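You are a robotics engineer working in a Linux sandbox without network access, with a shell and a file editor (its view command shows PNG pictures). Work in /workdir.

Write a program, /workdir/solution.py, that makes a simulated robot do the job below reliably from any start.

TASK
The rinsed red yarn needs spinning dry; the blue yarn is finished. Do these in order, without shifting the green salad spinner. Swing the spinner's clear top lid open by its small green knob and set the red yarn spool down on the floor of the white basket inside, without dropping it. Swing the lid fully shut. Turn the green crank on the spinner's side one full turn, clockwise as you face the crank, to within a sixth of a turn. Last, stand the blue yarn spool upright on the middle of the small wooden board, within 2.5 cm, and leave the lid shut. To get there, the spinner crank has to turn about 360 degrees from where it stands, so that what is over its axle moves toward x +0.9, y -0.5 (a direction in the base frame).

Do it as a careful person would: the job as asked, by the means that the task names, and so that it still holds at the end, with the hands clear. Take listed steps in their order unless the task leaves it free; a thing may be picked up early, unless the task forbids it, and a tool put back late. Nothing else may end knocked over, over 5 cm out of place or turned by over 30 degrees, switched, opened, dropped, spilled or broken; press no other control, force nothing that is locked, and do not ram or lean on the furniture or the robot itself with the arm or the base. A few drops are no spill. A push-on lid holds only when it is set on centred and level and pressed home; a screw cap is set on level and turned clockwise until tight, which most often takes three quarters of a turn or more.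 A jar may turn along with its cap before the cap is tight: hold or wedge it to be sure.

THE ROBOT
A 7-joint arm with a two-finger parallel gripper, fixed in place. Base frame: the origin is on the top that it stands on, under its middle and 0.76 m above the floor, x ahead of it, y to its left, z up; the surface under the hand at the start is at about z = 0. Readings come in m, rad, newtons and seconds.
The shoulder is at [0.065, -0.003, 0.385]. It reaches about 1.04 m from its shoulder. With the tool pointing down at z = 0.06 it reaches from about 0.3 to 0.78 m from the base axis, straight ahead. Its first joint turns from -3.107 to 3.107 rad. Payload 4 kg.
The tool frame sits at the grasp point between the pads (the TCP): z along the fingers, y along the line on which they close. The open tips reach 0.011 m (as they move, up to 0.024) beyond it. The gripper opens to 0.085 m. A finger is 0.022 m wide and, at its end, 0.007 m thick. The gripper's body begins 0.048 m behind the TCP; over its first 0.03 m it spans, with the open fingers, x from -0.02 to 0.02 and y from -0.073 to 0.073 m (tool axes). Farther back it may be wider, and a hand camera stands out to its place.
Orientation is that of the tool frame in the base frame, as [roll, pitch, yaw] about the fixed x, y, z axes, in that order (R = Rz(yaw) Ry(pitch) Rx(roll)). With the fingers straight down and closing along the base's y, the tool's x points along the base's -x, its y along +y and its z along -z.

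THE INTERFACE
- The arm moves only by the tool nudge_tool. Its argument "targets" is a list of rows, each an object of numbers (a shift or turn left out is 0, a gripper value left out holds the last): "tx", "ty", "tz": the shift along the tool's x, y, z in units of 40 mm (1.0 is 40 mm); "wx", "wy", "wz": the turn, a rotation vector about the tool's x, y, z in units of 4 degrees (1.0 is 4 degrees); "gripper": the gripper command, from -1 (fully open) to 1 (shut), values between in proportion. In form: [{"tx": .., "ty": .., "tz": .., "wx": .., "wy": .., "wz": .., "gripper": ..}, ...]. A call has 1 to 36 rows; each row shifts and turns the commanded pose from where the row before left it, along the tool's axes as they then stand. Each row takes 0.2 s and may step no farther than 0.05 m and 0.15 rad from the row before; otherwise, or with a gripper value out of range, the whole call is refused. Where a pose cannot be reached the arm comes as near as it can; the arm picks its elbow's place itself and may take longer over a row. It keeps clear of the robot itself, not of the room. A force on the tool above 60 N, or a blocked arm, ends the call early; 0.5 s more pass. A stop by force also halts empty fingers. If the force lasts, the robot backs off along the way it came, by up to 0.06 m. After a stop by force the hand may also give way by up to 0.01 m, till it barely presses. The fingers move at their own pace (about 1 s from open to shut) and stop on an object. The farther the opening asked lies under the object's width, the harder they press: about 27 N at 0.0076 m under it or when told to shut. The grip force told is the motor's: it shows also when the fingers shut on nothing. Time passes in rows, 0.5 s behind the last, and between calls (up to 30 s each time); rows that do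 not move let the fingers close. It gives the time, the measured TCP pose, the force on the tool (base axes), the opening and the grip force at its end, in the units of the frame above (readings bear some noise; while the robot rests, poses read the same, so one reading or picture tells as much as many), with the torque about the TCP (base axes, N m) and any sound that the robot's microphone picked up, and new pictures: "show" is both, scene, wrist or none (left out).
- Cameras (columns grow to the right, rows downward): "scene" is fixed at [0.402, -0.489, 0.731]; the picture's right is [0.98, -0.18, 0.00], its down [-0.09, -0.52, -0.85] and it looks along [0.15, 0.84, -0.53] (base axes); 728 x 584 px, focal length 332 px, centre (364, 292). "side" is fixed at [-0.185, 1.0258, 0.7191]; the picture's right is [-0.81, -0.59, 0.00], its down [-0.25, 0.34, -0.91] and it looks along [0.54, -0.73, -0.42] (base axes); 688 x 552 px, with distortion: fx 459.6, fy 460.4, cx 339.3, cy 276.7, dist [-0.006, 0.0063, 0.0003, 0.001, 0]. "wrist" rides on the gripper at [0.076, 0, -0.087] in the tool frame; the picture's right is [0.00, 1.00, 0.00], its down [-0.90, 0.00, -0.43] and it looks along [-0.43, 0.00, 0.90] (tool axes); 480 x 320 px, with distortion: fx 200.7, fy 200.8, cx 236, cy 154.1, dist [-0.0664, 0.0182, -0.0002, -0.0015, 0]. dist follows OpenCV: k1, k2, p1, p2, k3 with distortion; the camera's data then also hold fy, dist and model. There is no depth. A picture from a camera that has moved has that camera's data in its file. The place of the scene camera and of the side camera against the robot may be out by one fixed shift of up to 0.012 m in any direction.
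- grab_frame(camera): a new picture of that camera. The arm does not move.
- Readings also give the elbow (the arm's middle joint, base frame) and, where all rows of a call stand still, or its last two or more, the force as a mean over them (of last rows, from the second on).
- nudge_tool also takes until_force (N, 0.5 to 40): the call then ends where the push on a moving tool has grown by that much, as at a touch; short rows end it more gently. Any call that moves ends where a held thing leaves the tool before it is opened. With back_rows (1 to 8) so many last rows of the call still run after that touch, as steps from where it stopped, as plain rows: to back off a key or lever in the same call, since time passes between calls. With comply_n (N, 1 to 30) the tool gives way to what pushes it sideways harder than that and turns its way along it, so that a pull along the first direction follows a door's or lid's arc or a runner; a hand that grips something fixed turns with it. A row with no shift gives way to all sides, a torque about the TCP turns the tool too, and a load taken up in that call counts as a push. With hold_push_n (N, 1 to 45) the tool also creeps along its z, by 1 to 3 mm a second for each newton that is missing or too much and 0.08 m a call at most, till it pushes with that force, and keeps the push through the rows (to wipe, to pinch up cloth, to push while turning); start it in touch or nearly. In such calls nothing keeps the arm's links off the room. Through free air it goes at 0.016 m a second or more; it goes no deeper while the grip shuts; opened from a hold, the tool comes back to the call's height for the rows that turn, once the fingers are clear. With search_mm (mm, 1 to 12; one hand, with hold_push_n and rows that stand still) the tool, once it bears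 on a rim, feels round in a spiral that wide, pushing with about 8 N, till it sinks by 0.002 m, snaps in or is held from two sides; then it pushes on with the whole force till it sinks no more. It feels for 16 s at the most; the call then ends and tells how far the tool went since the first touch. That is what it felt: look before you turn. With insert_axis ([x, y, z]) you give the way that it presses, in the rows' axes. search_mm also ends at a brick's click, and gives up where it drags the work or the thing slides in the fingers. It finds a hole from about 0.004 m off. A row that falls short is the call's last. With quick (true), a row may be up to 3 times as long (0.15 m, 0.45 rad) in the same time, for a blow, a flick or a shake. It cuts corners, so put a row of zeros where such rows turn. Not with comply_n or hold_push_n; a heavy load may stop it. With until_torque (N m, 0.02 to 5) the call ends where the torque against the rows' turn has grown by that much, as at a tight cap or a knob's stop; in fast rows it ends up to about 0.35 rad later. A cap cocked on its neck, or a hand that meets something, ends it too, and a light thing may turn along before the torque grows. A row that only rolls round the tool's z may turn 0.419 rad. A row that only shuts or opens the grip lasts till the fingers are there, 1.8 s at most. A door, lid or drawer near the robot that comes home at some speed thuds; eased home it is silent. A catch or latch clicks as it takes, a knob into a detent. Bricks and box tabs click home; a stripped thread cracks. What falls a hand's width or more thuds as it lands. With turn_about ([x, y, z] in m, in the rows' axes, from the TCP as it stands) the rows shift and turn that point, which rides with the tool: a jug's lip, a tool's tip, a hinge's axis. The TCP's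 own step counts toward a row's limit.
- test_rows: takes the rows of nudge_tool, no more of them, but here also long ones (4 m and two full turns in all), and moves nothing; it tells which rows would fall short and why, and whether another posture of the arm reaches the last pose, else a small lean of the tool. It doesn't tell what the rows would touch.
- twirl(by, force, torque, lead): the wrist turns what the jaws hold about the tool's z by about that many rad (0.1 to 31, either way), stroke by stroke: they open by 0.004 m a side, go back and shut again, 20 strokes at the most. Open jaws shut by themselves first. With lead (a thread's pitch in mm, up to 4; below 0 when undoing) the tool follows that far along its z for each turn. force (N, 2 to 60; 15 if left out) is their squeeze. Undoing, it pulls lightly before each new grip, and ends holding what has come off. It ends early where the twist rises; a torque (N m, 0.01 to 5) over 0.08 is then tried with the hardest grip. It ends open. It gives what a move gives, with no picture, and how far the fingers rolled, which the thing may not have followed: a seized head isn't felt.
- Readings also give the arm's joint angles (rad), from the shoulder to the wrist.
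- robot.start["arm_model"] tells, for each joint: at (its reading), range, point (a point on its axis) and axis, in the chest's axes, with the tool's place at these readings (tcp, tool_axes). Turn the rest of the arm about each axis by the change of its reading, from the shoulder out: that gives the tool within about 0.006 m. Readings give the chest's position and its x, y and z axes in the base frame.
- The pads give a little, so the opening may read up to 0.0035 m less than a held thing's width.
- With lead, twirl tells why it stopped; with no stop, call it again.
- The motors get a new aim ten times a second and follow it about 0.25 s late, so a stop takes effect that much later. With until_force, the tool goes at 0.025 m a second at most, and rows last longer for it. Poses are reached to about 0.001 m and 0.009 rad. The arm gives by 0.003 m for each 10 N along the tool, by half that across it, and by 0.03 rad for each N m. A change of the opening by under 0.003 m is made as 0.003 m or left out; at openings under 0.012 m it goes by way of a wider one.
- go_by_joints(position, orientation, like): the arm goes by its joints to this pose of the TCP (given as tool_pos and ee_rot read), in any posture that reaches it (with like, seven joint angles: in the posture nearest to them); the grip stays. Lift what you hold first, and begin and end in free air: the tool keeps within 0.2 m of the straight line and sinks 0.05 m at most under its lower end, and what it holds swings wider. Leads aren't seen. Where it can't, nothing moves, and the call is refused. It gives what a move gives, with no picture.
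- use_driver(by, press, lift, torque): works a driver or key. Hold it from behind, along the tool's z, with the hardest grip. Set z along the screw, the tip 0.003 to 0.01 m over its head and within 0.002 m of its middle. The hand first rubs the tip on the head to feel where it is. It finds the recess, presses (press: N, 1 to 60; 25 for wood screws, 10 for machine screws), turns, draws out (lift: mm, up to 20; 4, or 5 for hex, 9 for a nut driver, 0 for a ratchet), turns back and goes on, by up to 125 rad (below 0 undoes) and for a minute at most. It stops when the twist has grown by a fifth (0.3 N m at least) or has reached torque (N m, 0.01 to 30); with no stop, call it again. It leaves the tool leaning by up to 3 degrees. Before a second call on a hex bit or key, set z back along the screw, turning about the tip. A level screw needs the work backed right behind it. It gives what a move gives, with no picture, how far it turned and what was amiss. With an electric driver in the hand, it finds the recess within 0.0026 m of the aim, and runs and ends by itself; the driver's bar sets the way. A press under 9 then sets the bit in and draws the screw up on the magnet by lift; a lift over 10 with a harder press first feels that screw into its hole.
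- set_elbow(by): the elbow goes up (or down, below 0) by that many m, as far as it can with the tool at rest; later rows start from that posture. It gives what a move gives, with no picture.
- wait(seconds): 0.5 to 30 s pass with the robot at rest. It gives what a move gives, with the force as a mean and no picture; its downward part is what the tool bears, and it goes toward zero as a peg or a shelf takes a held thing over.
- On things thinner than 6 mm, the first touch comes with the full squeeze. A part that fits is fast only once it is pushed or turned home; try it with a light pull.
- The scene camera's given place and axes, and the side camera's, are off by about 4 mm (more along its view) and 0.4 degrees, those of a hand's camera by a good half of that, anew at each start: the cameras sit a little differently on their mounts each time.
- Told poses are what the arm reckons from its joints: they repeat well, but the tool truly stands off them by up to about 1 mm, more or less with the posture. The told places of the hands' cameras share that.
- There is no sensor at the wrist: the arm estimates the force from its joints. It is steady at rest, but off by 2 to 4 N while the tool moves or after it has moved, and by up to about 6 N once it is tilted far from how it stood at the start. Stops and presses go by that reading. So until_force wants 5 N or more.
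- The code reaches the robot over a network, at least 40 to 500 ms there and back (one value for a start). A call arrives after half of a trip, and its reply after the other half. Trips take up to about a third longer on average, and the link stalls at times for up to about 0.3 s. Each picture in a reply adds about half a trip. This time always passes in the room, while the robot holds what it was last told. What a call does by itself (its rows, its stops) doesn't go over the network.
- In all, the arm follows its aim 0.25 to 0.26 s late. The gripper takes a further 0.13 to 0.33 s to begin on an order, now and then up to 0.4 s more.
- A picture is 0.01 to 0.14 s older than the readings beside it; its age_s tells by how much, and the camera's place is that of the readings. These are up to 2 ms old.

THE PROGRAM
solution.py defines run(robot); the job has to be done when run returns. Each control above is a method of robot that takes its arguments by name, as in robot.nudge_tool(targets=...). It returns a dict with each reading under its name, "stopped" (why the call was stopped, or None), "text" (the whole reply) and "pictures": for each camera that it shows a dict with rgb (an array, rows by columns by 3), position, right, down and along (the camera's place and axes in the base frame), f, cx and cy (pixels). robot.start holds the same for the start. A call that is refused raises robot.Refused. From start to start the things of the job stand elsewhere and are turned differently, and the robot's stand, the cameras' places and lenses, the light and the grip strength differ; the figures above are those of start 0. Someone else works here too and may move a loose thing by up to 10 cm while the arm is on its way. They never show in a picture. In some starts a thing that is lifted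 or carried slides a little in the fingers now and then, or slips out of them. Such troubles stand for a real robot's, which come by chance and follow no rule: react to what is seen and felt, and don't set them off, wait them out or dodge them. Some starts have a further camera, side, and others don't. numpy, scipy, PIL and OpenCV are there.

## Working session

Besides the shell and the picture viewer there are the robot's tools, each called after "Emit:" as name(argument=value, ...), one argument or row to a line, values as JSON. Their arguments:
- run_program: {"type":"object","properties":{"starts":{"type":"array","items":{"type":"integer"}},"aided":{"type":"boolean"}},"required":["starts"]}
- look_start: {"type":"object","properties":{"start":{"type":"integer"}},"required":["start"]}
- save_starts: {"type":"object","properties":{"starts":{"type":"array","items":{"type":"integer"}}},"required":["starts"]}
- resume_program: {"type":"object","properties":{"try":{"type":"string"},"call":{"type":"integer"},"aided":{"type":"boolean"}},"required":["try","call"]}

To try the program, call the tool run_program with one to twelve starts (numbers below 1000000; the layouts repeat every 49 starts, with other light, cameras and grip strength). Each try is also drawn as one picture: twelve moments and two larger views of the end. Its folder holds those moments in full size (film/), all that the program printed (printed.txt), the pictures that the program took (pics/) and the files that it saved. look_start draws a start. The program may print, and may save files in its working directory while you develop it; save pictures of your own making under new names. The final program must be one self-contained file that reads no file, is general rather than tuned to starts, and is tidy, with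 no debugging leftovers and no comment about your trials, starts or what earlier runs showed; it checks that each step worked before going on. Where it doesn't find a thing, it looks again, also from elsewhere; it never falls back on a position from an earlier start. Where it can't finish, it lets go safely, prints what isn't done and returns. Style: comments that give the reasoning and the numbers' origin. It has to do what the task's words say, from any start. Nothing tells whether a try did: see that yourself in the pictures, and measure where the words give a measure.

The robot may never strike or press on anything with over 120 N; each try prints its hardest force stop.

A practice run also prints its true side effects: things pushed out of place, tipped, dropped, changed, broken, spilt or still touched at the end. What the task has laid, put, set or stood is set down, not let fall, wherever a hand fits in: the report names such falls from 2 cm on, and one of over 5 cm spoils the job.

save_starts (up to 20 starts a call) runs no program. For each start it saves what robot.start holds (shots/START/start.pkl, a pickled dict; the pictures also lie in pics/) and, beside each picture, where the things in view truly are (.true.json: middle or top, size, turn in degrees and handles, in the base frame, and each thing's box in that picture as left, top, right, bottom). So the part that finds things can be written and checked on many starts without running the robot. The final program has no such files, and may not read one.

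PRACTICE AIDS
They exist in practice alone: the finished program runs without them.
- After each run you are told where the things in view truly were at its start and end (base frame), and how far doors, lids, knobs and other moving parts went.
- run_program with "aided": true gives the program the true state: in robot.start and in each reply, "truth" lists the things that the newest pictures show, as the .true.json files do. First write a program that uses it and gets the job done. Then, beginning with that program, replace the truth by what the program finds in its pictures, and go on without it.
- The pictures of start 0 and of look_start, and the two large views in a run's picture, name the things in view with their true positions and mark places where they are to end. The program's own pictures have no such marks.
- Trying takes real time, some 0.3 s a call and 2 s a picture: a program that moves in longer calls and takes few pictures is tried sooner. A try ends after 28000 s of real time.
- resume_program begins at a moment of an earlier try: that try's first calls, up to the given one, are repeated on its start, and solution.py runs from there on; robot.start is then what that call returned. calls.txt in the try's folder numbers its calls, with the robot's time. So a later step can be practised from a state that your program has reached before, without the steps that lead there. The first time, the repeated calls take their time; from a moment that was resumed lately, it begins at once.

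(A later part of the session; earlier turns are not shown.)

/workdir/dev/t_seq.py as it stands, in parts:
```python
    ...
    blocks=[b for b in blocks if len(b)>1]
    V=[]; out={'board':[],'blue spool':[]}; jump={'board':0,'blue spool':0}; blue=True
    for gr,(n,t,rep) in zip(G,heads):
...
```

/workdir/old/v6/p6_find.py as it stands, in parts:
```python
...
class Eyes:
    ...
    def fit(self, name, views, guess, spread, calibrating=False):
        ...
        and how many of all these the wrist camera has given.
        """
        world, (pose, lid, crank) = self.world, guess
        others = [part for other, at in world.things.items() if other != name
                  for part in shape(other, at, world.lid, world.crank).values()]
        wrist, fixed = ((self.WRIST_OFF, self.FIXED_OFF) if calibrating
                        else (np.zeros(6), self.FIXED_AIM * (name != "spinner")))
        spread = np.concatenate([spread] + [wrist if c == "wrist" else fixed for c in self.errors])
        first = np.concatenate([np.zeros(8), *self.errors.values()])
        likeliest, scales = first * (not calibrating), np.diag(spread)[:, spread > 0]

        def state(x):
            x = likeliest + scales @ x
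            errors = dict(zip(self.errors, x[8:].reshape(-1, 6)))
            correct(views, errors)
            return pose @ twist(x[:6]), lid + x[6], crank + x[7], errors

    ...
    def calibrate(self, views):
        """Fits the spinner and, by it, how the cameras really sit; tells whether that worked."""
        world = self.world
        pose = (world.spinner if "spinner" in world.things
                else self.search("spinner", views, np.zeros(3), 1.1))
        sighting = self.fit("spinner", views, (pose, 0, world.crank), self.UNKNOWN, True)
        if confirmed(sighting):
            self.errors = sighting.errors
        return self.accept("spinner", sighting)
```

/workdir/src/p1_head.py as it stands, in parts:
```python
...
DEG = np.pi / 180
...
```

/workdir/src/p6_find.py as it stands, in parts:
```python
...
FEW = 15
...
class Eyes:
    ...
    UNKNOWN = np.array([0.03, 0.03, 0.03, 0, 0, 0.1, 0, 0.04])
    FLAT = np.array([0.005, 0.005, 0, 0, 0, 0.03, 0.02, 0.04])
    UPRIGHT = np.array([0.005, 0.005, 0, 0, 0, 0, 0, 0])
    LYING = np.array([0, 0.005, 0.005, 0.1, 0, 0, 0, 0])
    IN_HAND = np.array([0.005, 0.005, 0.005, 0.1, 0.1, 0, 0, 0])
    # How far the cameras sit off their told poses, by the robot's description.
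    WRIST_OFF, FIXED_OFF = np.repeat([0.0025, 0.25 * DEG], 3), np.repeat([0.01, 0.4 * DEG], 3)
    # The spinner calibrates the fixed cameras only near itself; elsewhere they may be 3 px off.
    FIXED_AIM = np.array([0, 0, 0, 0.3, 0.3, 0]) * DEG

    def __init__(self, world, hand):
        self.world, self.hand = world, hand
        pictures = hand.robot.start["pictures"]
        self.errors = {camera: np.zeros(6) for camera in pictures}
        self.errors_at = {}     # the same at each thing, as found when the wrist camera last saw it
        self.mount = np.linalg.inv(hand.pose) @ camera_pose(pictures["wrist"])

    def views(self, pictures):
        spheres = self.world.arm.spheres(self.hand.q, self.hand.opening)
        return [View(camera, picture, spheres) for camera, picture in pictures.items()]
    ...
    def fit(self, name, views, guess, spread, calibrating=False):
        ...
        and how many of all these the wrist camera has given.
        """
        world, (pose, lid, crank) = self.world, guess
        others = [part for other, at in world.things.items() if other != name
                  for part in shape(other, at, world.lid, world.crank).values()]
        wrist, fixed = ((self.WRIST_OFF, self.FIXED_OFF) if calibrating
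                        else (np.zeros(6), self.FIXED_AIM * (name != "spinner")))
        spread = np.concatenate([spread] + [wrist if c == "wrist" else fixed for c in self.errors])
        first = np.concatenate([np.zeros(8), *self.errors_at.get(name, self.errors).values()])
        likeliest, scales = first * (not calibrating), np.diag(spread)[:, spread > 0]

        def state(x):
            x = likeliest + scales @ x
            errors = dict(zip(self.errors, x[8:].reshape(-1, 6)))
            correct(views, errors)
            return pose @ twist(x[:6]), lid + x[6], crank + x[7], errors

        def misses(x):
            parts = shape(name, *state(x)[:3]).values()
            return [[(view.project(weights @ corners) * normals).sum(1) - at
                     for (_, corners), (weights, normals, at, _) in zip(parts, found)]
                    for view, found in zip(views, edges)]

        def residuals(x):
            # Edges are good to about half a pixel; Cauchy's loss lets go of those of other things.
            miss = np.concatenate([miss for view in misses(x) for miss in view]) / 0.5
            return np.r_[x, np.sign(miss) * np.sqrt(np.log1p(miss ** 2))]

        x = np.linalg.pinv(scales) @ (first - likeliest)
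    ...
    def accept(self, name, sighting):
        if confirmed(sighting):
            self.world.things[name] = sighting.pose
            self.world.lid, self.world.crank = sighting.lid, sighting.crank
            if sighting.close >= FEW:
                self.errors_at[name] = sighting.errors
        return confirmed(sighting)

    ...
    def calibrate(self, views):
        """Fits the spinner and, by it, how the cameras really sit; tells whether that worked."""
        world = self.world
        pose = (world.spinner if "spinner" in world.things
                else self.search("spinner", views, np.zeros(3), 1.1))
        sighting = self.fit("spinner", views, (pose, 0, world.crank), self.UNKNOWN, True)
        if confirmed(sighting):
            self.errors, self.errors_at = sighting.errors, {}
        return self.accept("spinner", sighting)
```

```bash
cd /workdir && python - <<'P'
f='src/p6_find.py'; s=open(f).read()
def rep(a,b):
    global s
    assert s.count(a)==1,(s.count(a),a); s=s.replace(a,b)
rep("""    FIXED_AIM = np.array([0, 0, 0, 0.3, 0.3, 0]) * DEG
""","""    FIXED_AIM = np.array([0, 0, 0, 0.3, 0.3, 0]) * DEG
    # That error is shared by all their points of a loose thing, so eight of those count as one.
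    FIXED_WEIGHT = 8 ** -0.5
""")
rep("""            miss = np.concatenate([miss for view in misses(x) for miss in view]) / 0.5
            return np.r_[x, np.sign(miss) * np.sqrt(np.log1p(miss ** 2))]
""","""            scaled = [np.concatenate(view) / 0.5 for view in misses(x)]
            return np.concatenate([x] + [weight * np.sign(miss) * np.sqrt(np.log1p(miss ** 2))
                                         for weight, miss in zip(trust, scaled)])
""")
rep("""        def state(x):
""","""        trust = [1 if name == "spinner" or view.camera == "wrist" else self.FIXED_WEIGHT
                 for view in views]

        def state(x):
""")
open(f,'w').write(s)
s=open('dev/t_seq.py').read()
rep("    V=[]; out=","    if os.environ.get('NOMEM'):\n        class D(dict):\n            def __setitem__(s,k,v): pass\n        type(e).errors_at=property(lambda s:D(),lambda s,v:None)\n    V=[]; out=")
open('dev/t_seq.py','w').write(s)
P
cd dev; R="023_start106039 023_start758798 023_start282850 023_start296724 023_start497698 023_start507076 021_start319417 021_start615369 021_start479780 021_start266341"
export OMP_NUM_THREADS=1 OPENBLAS_NUM_THREADS=1 AIM=0.3
(NOMEM=1 python t_seq.py new $R > /tmp/old.txt 2>&1 & python t_seq.py new $R > /tmp/new.txt 2>&1; wait); echo NOMEM; cat /tmp/old.txt; echo MEM; cat /tmp/new.txt
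```

```text
NOMEM
023_start106039 
   board 16 16 10 10 10 10 12 12 12 12 12 12 12 12 12 12 12 3P 3 4 2 2P 4 
   blue  7 7 8 6 6 6 6 5 5 5 5 5 5 ?5 5 2 2
023_start758798 
   board 7 7 2 1 1 1 1 1 2 6 6 6 6 6 5 5 5 1P 2 
   blue  1 1 1 4 4 2 2 2 2 2 2 2 2 2 2 1 1
023_start282850 
   board 2 2 1 2 2 2 2 2 2 2 2 2 2 2 2 2 1 1P 1 
   blue  3 3 5 5 2 3 3 2 2 2 2 2 2 2 2 2 1
023_start296724 
   board 12 7 2 2 2 2 7 7 7 7 7 7 7 7 7 7 7 2P 1 
   blue  2 3 3 3 2 3 5 5 5 5 2 2 6 6 2 2 2
023_start497698 
   board 6 6 3 1 1 1 1 1 1 3 3 6 6 4 5 7 4 3 1P 3 
   blue  1 1 1 1 1 1 1 1 2 0 2 2 2 3 1 3 2 1
023_start507076 
   board 2 2 4 4 4 4 4 4 4 4 4 3 1 1 1 4 3 3P 3 
   blue  3 3 4 5 5 5 5 5 2 4 4 8 10 7 3 1 3
021_start319417 
   board 5 6 6 2 2 2 2 2 2 2 2 2 2 2 2 1 1 1P 6 
   blue  4 4 4 4 4 4 4 4 4 4 4 4 4 4 4 1 0
021_start615369 
   board 3 3 2 1 1 1 1 1 4 4 2 2 2 2 4 4 8 1P 5 
   blue  4 4 4 4 4 4 4 4 4 4 4 4 4 4 4 3 1
021_start479780 
   board 1 1 3 2 2 2 2 2 1 3 3 2 2 2 3 1 3 2P 2 
   blue  2 2 2 2 2 5 5 1 1 1 1 1 1 1 1 2 2
021_start266341 
   board 6 6 6 5 5 5 5 5 5 5 5 5 2 8 8 8 8 2P 2 
   blue  2 2 2 2 4 5 5 6 6 6 6 6 4 4 4 3 1
MEM
023_start106039 
   board 16 16 10 10 10 10 14 14 14 14 14 14 14 14 14 14 14 3P 3 4 2 2P 4 
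   blue  7 7 8 6 6 6 6 5 5 5 5 5 5 ?5 5 2 2
023_start758798 
   board 7 7 2 1 1 1 1 1 2 3 3 3 3 3 4 4 4 1P 2 
   blue  1 1 1 4 4 2 2 2 2 2 2 2 2 2 2 1 1
023_start282850 
   board 2 2 1 2 2 2 2 2 2 2 2 2 2 2 2 2 1 1P 1 
   blue  3 3 5 5 2 3 3 3 3 3 3 3 3 3 3 2 1
023_start296724 
   board 12 7 2 2 2 2 7 7 7 7 7 7 7 7 7 7 7 2P 1 
   blue  2 3 3 3 2 3 5 5 5 5 5 3 8 14 13 2 2
023_start497698 
   board 6 6 3 2 2 2 2 2 2 2 2 6 6 5 6 8 4 3 1P 3 
   blue  1 1 1 1 1 1 1 1 2 3 3 1 1 3 1 3 2 1
023_start507076 
   board 2 2 4 4 4 4 4 4 4 4 4 3 3 3 3 4 3 3P 3 
   blue  3 3 4 5 5 5 5 5 2 3 3 8 14 15 7 1 3
021_start319417 
   board 5 6 6 2 2 2 2 2 2 2 2 2 2 2 2 1 1 1P 6 
   blue  4 4 4 4 4 4 4 4 4 4 4 4 4 4 4 1 0
021_start615369 
   board 3 3 2 1 1 1 1 1 3 4 2 2 2 2 4 4 8 1P 5 
   blue  4 4 4 4 4 4 4 4 4 4 4 4 4 4 4 3 1
021_start479780 
   board 1 1 3 2 2 2 2 2 1 3 3 2 2 2 3 1 3 2P 2 
   blue  2 2 2 2 2 4 4 2 2 2 2 2 2 2 2 2 2
021_start266341 
   board 6 6 6 6 6 6 6 6 6 6 6 6 2 9 9 9 9 2P 2 
   blue  2 2 2 2 4 6 6 6 6 6 6 6 5 5 5 4 1
```

```bash
cd /workdir && python - <<'P'
f='src/p6_find.py'; s=open(f).read()
def rep(a,b):
    global s
    assert s.count(a)==1,(s.count(a),a); s=s.replace(a,b)
rep("""        self.errors_at = {}     # the same at each thing, as found when the wrist camera last saw it
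""","")
rep("*self.errors_at.get(name, self.errors).values()","*self.errors.values()")
rep("""            if sighting.close >= FEW:
                self.errors_at[name] = sighting.errors
""","")
rep("self.errors, self.errors_at = sighting.errors, {}","self.errors = sighting.errors")
rep("""        likeliest, scales = first * (not calibrating), np.diag(spread)[:, spread > 0]

        trust""","""        likeliest, scales = first * (not calibrating), np.diag(spread)[:, spread > 0]
        trust""")
open(f,'w').write(s)
P
diff -u old/v6/p6_find.py src/p6_find.py; diff -u old/v6/p7_job.py src/p7_job.py; cat dev/t_hand.py | head -30
cd dev; export OMP_NUM_THREADS=1 OPENBLAS_NUM_THREADS=1
(timeout 540 python t_find.py scene,wrist,side $(seq 0 35) > /tmp/f3.txt 2>&1 & timeout 540 python t_find.py scene,wrist $(seq 0 35) > /tmp/f2.txt 2>&1; wait); cut -c1-170 /tmp/f3.txt; echo; cut -c1-200 /tmp/f2.txt
```

```text
--- old/v6/p6_find.py	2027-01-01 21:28:58.883247270 +0000
+++ src/p6_find.py	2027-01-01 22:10:03.842081345 +0000
@@ -35,6 +35,8 @@
     WRIST_OFF, FIXED_OFF = np.repeat([0.0025, 0.25 * DEG], 3), np.repeat([0.01, 0.4 * DEG], 3)
     # The spinner calibrates the fixed cameras only near itself; elsewhere they may be 3 px off.
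     FIXED_AIM = np.array([0, 0, 0, 0.3, 0.3, 0]) * DEG
+    # That error is shared by all their points of a loose thing, so eight of those count as one.
+    FIXED_WEIGHT = 8 ** -0.5
 
     def __init__(self, world, hand):
         self.world, self.hand = world, hand
@@ -64,6 +66,8 @@
         spread = np.concatenate([spread] + [wrist if c == "wrist" else fixed for c in self.errors])
         first = np.concatenate([np.zeros(8), *self.errors.values()])
         likeliest, scales = first * (not calibrating), np.diag(spread)[:, spread > 0]
+        trust = [1 if name == "spinner" or view.camera == "wrist" else self.FIXED_WEIGHT
+                 for view in views]
 
         def state(x):
             x = likeliest + scales @ x
@@ -79,8 +83,9 @@
 
         def residuals(x):
             # Edges are good to about half a pixel; Cauchy's loss lets go of those of other things.
-            miss = np.concatenate([miss for view in misses(x) for miss in view]) / 0.5
-            return np.r_[x, np.sign(miss) * np.sqrt(np.log1p(miss ** 2))]
+            scaled = [np.concatenate(view) / 0.5 for view in misses(x)]
+            return np.concatenate([x] + [weight * np.sign(miss) * np.sqrt(np.log1p(miss ** 2))
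+                                         for weight, miss in zip(trust, scaled)])
 
         x = np.linalg.pinv(scales) @ (first - likeliest)
         # A loose thing last seen from afar may be 0.02 off, which is 20 pixels from close by.
--- old/v6/p7_job.py	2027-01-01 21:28:58.883326570 +0000
+++ src/p7_job.py	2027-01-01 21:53:49.013201553 +0000
@@ -257,6 +257,8 @@
             aside, height = self.off_stand("blue spool", board())
             return aside < 0.015 and height < 0.007
 
+        # Once the spool hangs over the board, it hides most of it from the wrist camera.
+        self.inspect("board")
         self.fetch("blue spool", board, standing)
         if self.carried:
             self.put(board, "board")
# in-hand fits from the true held pose, as it is and after a slide
import sys,re
from t_cal import *
cams=['scene','wrist']+([] if 'two' in sys.argv[1] else ['side'])
for run in sys.argv[2:]:
    L=shots(run); w,e,r=mk(L[0][2],cams); G=groups(L,e,cams); heads=[(n,t,rep) for n,t,rep in L[1:] if 'scene' in rep['pictures']]
    _,true=world_of(int(run.split('start')[1])%49); V=[]; log=open(f'/workdir/runs/{run}/log.txt').read(); held={}; out=[]
    for g,(n,t,rep) in zip(G,heads):
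        if t=='survey' and len(V)<5*len(cams): V+=g; e.calibrate(V); continue
        if '/put' not in t or len(out)>=12: continue
        k='red spool' if t.startswith('load_red') else 'blue spool'; T=tool_pose(rep); w.lid=92*DEG*(k[0]=='r')
        w.things['board']=true.things['board']
        if k not in held:
            l=[x for x in log.split(t.split('/')[0]+'/put')[1:] if 'fit '+k in x][0]; P=np.array(re.search(r'fit %s .. \d+ \[(.*?)\]'%k,l)[1].split(),float)
            held[k]=np.linalg.inv(T)@e.fit(k,g,(shift(P),w.lid,0),Eyes.IN_HAND).pose
        o=[]
        for d in (np.eye(4),shift([.004,0,-.008])@turn(Y,8*DEG),shift([-.004,0,-.012])@turn(Y,-6*DEG)):
            sg=e.fit(k,g,(T@d@held[k],w.lid,0),Eyes.IN_HAND); b=between(T@held[k],sg.pose)
            o.append('%s%.0f/%.0f'%('' if confirmed(sg) else 'NO',1000*norm(b[:3]),norm(b[3:5])/DEG))
        out.append(k[0]+':'+','.join(o))
    print(run,*out,flush=True)
0 10s spi 12mm -0°  | boa 10mm -0°  | red 10mm  0°  | blu 12mm  0° 
1 9s spi  7mm -0°  | boa  9mm  0°  | red  9mm  0°  | blu  8mm  0° 
2 10s spi  7mm  0°  | boa  7mm -0°  | red  7mm  0°  | blu  6mm  0° 
3 11s spi  3mm  0°  | boa  4mm  0°  | red  3mm  0°  | blu  3mm  0° 
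4 10s spi  3mm -0°  | boa  3mm -1°  | red  5mm  0°  | blu  2mm  0° 
5 10s spi  7mm -0°  | boa  8mm -0°  | red  8mm  0°  | blu  7mm  0° 
6 10s spi 10mm -0°  | boa  9mm  0°  | red 10mm  0°  | blu  7mm  0° 
7 10s spi  2mm -0°  | boa  3mm -1°  | red  3mm  0°  | blu  2mm  0° 
8 10s spi  4mm -0°  | boa  7mm -0°  | red  4mm  0°  | blu  4mm  0° 
9 10s spi  6mm  0°  | boa  4mm  0°  | red  5mm  0°  | blu  4mm  0° 
10 10s spi  6mm  0°  | boa  5mm  1°  | red  5mm  0°  | blu  5mm  0° 
11 11s spi  4mm -0°  | boa  6mm  1°  | red  4mm  0°  | blu  7mm  0° 
12 11s spi  4mm -0°  | boa  5mm -0°  | red  5mm  0°  | blu  7mm  0° 
13 11s spi  2mm -1°  | boa  6mm -1°  | red  4mm  0°  | blu  4mm  0° 
14 11s spi 10mm -0°  | boa  7mm  1°  | red 11mm  0°  | blu  7mm  0° 
15 10s spi  4mm  0°  | boa  7mm -1°  | red  8mm  0°  | blu 11mm  0° 
16 10s spi  5mm -0°  | boa 12mm -1°  | red  8mm  0°  | blu  8mm  0° 
17 10s spi  3mm -0°  | boa  3mm  0°  | red  4mm  0°  | blu  3mm  0° 
18 11s spi 10mm -0°  | boa 21mm -0°  | red 14mm  0°  | blu 16mm  0° 
19 12s spi  8mm -0°  | boa  6mm  0°  | red  7mm  0°  | blu  7mm  0° 
20 12s spi  3mm -0°  | boa  5mm  0°  | red  1mm  0°  | blu  5mm  0° 
21 12s spi  5mm -1°  | boa  6mm -0°  | red  5mm  0°  | blu  6mm  0° 
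22 11s spi  4mm  0°  | boa  7mm  0°  | red  6mm  0°  | blu  7mm  0° 
23 10s spi  3mm -0°  | boa  1mm  1°  | red  3mm  0°  | blu  2mm  0° 
24 10s spi  4mm -0°  | boa  4mm  1°  | red  4mm  0°  | blu  5mm  0° 
25 13s spi  5mm -0°  | boa  5mm  0°  | red  4mm  0°  | blu  2mm  0° 
26 12s spi  5mm  0°  | boa  5mm  1°  | red  5mm  0°  | blu  3mm  0° 
27 11s spi  4mm -0°  | boa  8mm -0°  | red  5mm  0°  | blu  9mm  0° 
28 12s spi  4mm  0°  | boa  5mm -1°  | red  4mm  0°  | blu  6mm  0° 
29 12s spi  1mm  0°  | boa  7mm  0°  | red  5mm  0°  | blu 10mm  0° 
30 13s spi  7mm -0°  | boa  9mm -0°  | red  9mm  0°  | blu 10mm  0° 
31 12s spi  4mm  0°  | boa  5mm  0°  | red  5mm  0°  | blu  6mm  0° 
32 12s spi  5mm -0°  | boa  7mm  0°  | red  6mm  0°  | blu  6mm  0° 
33 12s spi  5mm -0°  | boa  5mm  0°  | red  5mm  0°  | blu  4mm  0° 
34 12s spi  8mm  0°  | (lost) boa 246mm 25° bo 7/147 | red  7mm  0°  | blu  8mm  0° 
35 12s spi  6mm -0°  | boa  9mm  1°  | red  7mm  0°  | blu  7mm  0° 

0 7s spi 11mm -0°  | boa  9mm  0°  | red 10mm  0°  | (lost) blu 420mm 90° to 12/22 fo 1/1 ya 1/42
1 6s spi  7mm -0°  | boa 10mm  0°  | red  9mm  0°  | blu  9mm  0° 
2 7s spi  6mm -0°  | boa  6mm  0°  | red  6mm  0°  | blu  5mm  0° 
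3 7s spi  3mm -0°  | boa  3mm  0°  | red  2mm  0°  | blu  3mm  0° 
4 6s spi  2mm -0°  | boa  4mm -2°  | red  3mm  0°  | blu  3mm  0° 
5 7s spi  7mm -0°  | boa  8mm  1°  | red  8mm  0°  | blu  7mm  0° 
6 7s spi 23mm  0°  | boa 18mm  0°  | red 26mm  0°  | blu 17mm  0° 
7 7s spi  3mm -1°  | boa  3mm -1°  | red  3mm  0°  | blu  3mm  0° 
8 7s spi  6mm  0°  | (MISSED) boa 13mm -8° bo 46/82 | red  8mm  0°  | blu 10mm  0° 
9 7s spi  7mm  0°  | boa  4mm  0°  | red  7mm  0°  | blu  4mm  0° 
10 7s spi  4mm  0°  | boa  3mm  1°  | red  3mm  0°  | blu  4mm  0° 
11 6s spi  4mm  0°  | boa  6mm  1°  | (MISSED) red  4mm  0° to 18/18 fo 0/0 ya 7/9 | blu  8mm  0° 
12 6s spi  4mm -0°  | boa  5mm  2°  | red  5mm  0°  | blu  8mm  0° 
13 6s spi  1mm -0°  | boa  5mm -0°  | red  3mm  0°  | blu  3mm  0° 
14 6s spi 10mm  0°  | boa  6mm  1°  | red 15mm  0°  | blu  7mm  0° 
15 7s spi  4mm  0°  | boa  7mm -0°  | red  9mm  0°  | blu 11mm  0° 
16 7s spi  5mm -0°  | boa 13mm  0°  | red  7mm  0°  | blu  6mm  0° 
17 7s spi  3mm -0°  | boa  3mm  1°  | red  4mm  0°  | blu  3mm  0° 
18 7s spi 10mm -0°  | boa 22mm  2°  | (MISSED) red 17mm  0° to 7/7 fo 0/0 ya 7/7 | blu 15mm  0° 
19 7s spi  7mm -0°  | boa  6mm  1°  | red  8mm  0°  | blu  7mm  0° 
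20 6s spi  3mm -0°  | boa  5mm  0°  | red  2mm  0°  | (lost) blu 578mm 90° to 2/24 fo 1/9 ya 1/42
21 6s spi  4mm -1°  | boa  9mm  4°  | red  4mm  0°  | blu  5mm  0° 
22 7s spi  3mm  0°  | boa  5mm -0°  | red  4mm  0°  | blu  5mm  0° 
23 7s spi  2mm -0°  | boa  1mm  0°  | red  3mm  0°  | blu  1mm  0° 
24 8s spi  3mm -0°  | boa  3mm -0°  | red  3mm  0°  | blu  4mm  0° 
25 7s spi  6mm -0°  | boa  5mm  1°  | red  5mm  0°  | blu  3mm  0° 
26 7s spi  5mm  0°  | (lost) boa 23mm 21° bo 38/108 | red  7mm  0°  | blu  3mm  0° 
27 7s spi  4mm -0°  | boa  8mm  2°  | red  5mm  0°  | blu  9mm  0° 
28 7s spi  3mm -0°  | boa  5mm -1°  | red  4mm  0°  | blu  5mm  0° 
29 6s spi  0mm  0°  | boa  6mm  0°  | red  5mm  0°  | (lost) blu 426mm 90° to 0/17 fo 2/5 ya 1/39
30 7s spi  8mm  0°  | boa 10mm  0°  | red  9mm  0°  | blu 10mm  0° 
31 6s spi  4mm  0°  | boa  5mm  0°  | red  5mm  0°  | (lost) blu 307mm  0° to 32/32 fo 1/1 ya 0/34
32 6s spi  4mm  0°  | boa  7mm  1°  | red  6mm  0°  | blu  6mm  0° 
33 7s spi  5mm -0°  | boa  5mm  0°  | red  6mm  0°  | blu  6mm  0° 
34 7s spi  8mm  0°  | (lost) boa 255mm  5° bo 29/88 | red  7mm  0°  | blu  8mm  0° 
35 6s spi  6mm  0°  | boa  8mm  2°  | red  7mm  0°  | blu  7mm  0° 
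```

```bash
cd /workdir && ls && cat build.sh && wc -l src/*.py && ./build.sh spy && python -c "import ast;ast.parse(open('solution.py').read())" && ls runs | tail -5
```

```text
__pycache__
build.sh
common.py
dev
mont.py
old
pics
runs
shots
solution.py
src
start0
tab.py
#!/bin/bash
cd /workdir; python - "$1" <<'P'
import glob,sys
parts=[open(f).read().strip('\n') for f in sorted(glob.glob('src/p*.py'))]
if sys.argv[1]=='spy': parts.append(open('dev/spy.py').read().strip('\n'))
open('solution.py','w').write('\n\n\n'.join(parts)+'\n')
P
python -m py_compile solution.py && wc -l solution.py
  184 src/p1_head.py
  279 src/p2_plan.py
  230 src/p3_ways.py
   69 src/p4_hand.py
  143 src/p5_eyes.py
  194 src/p6_find.py
  301 src/p7_job.py
 1400 total
1462 solution.py
023_start570637
023_start758798
023_start771953
023_start772682
023_start956985
```

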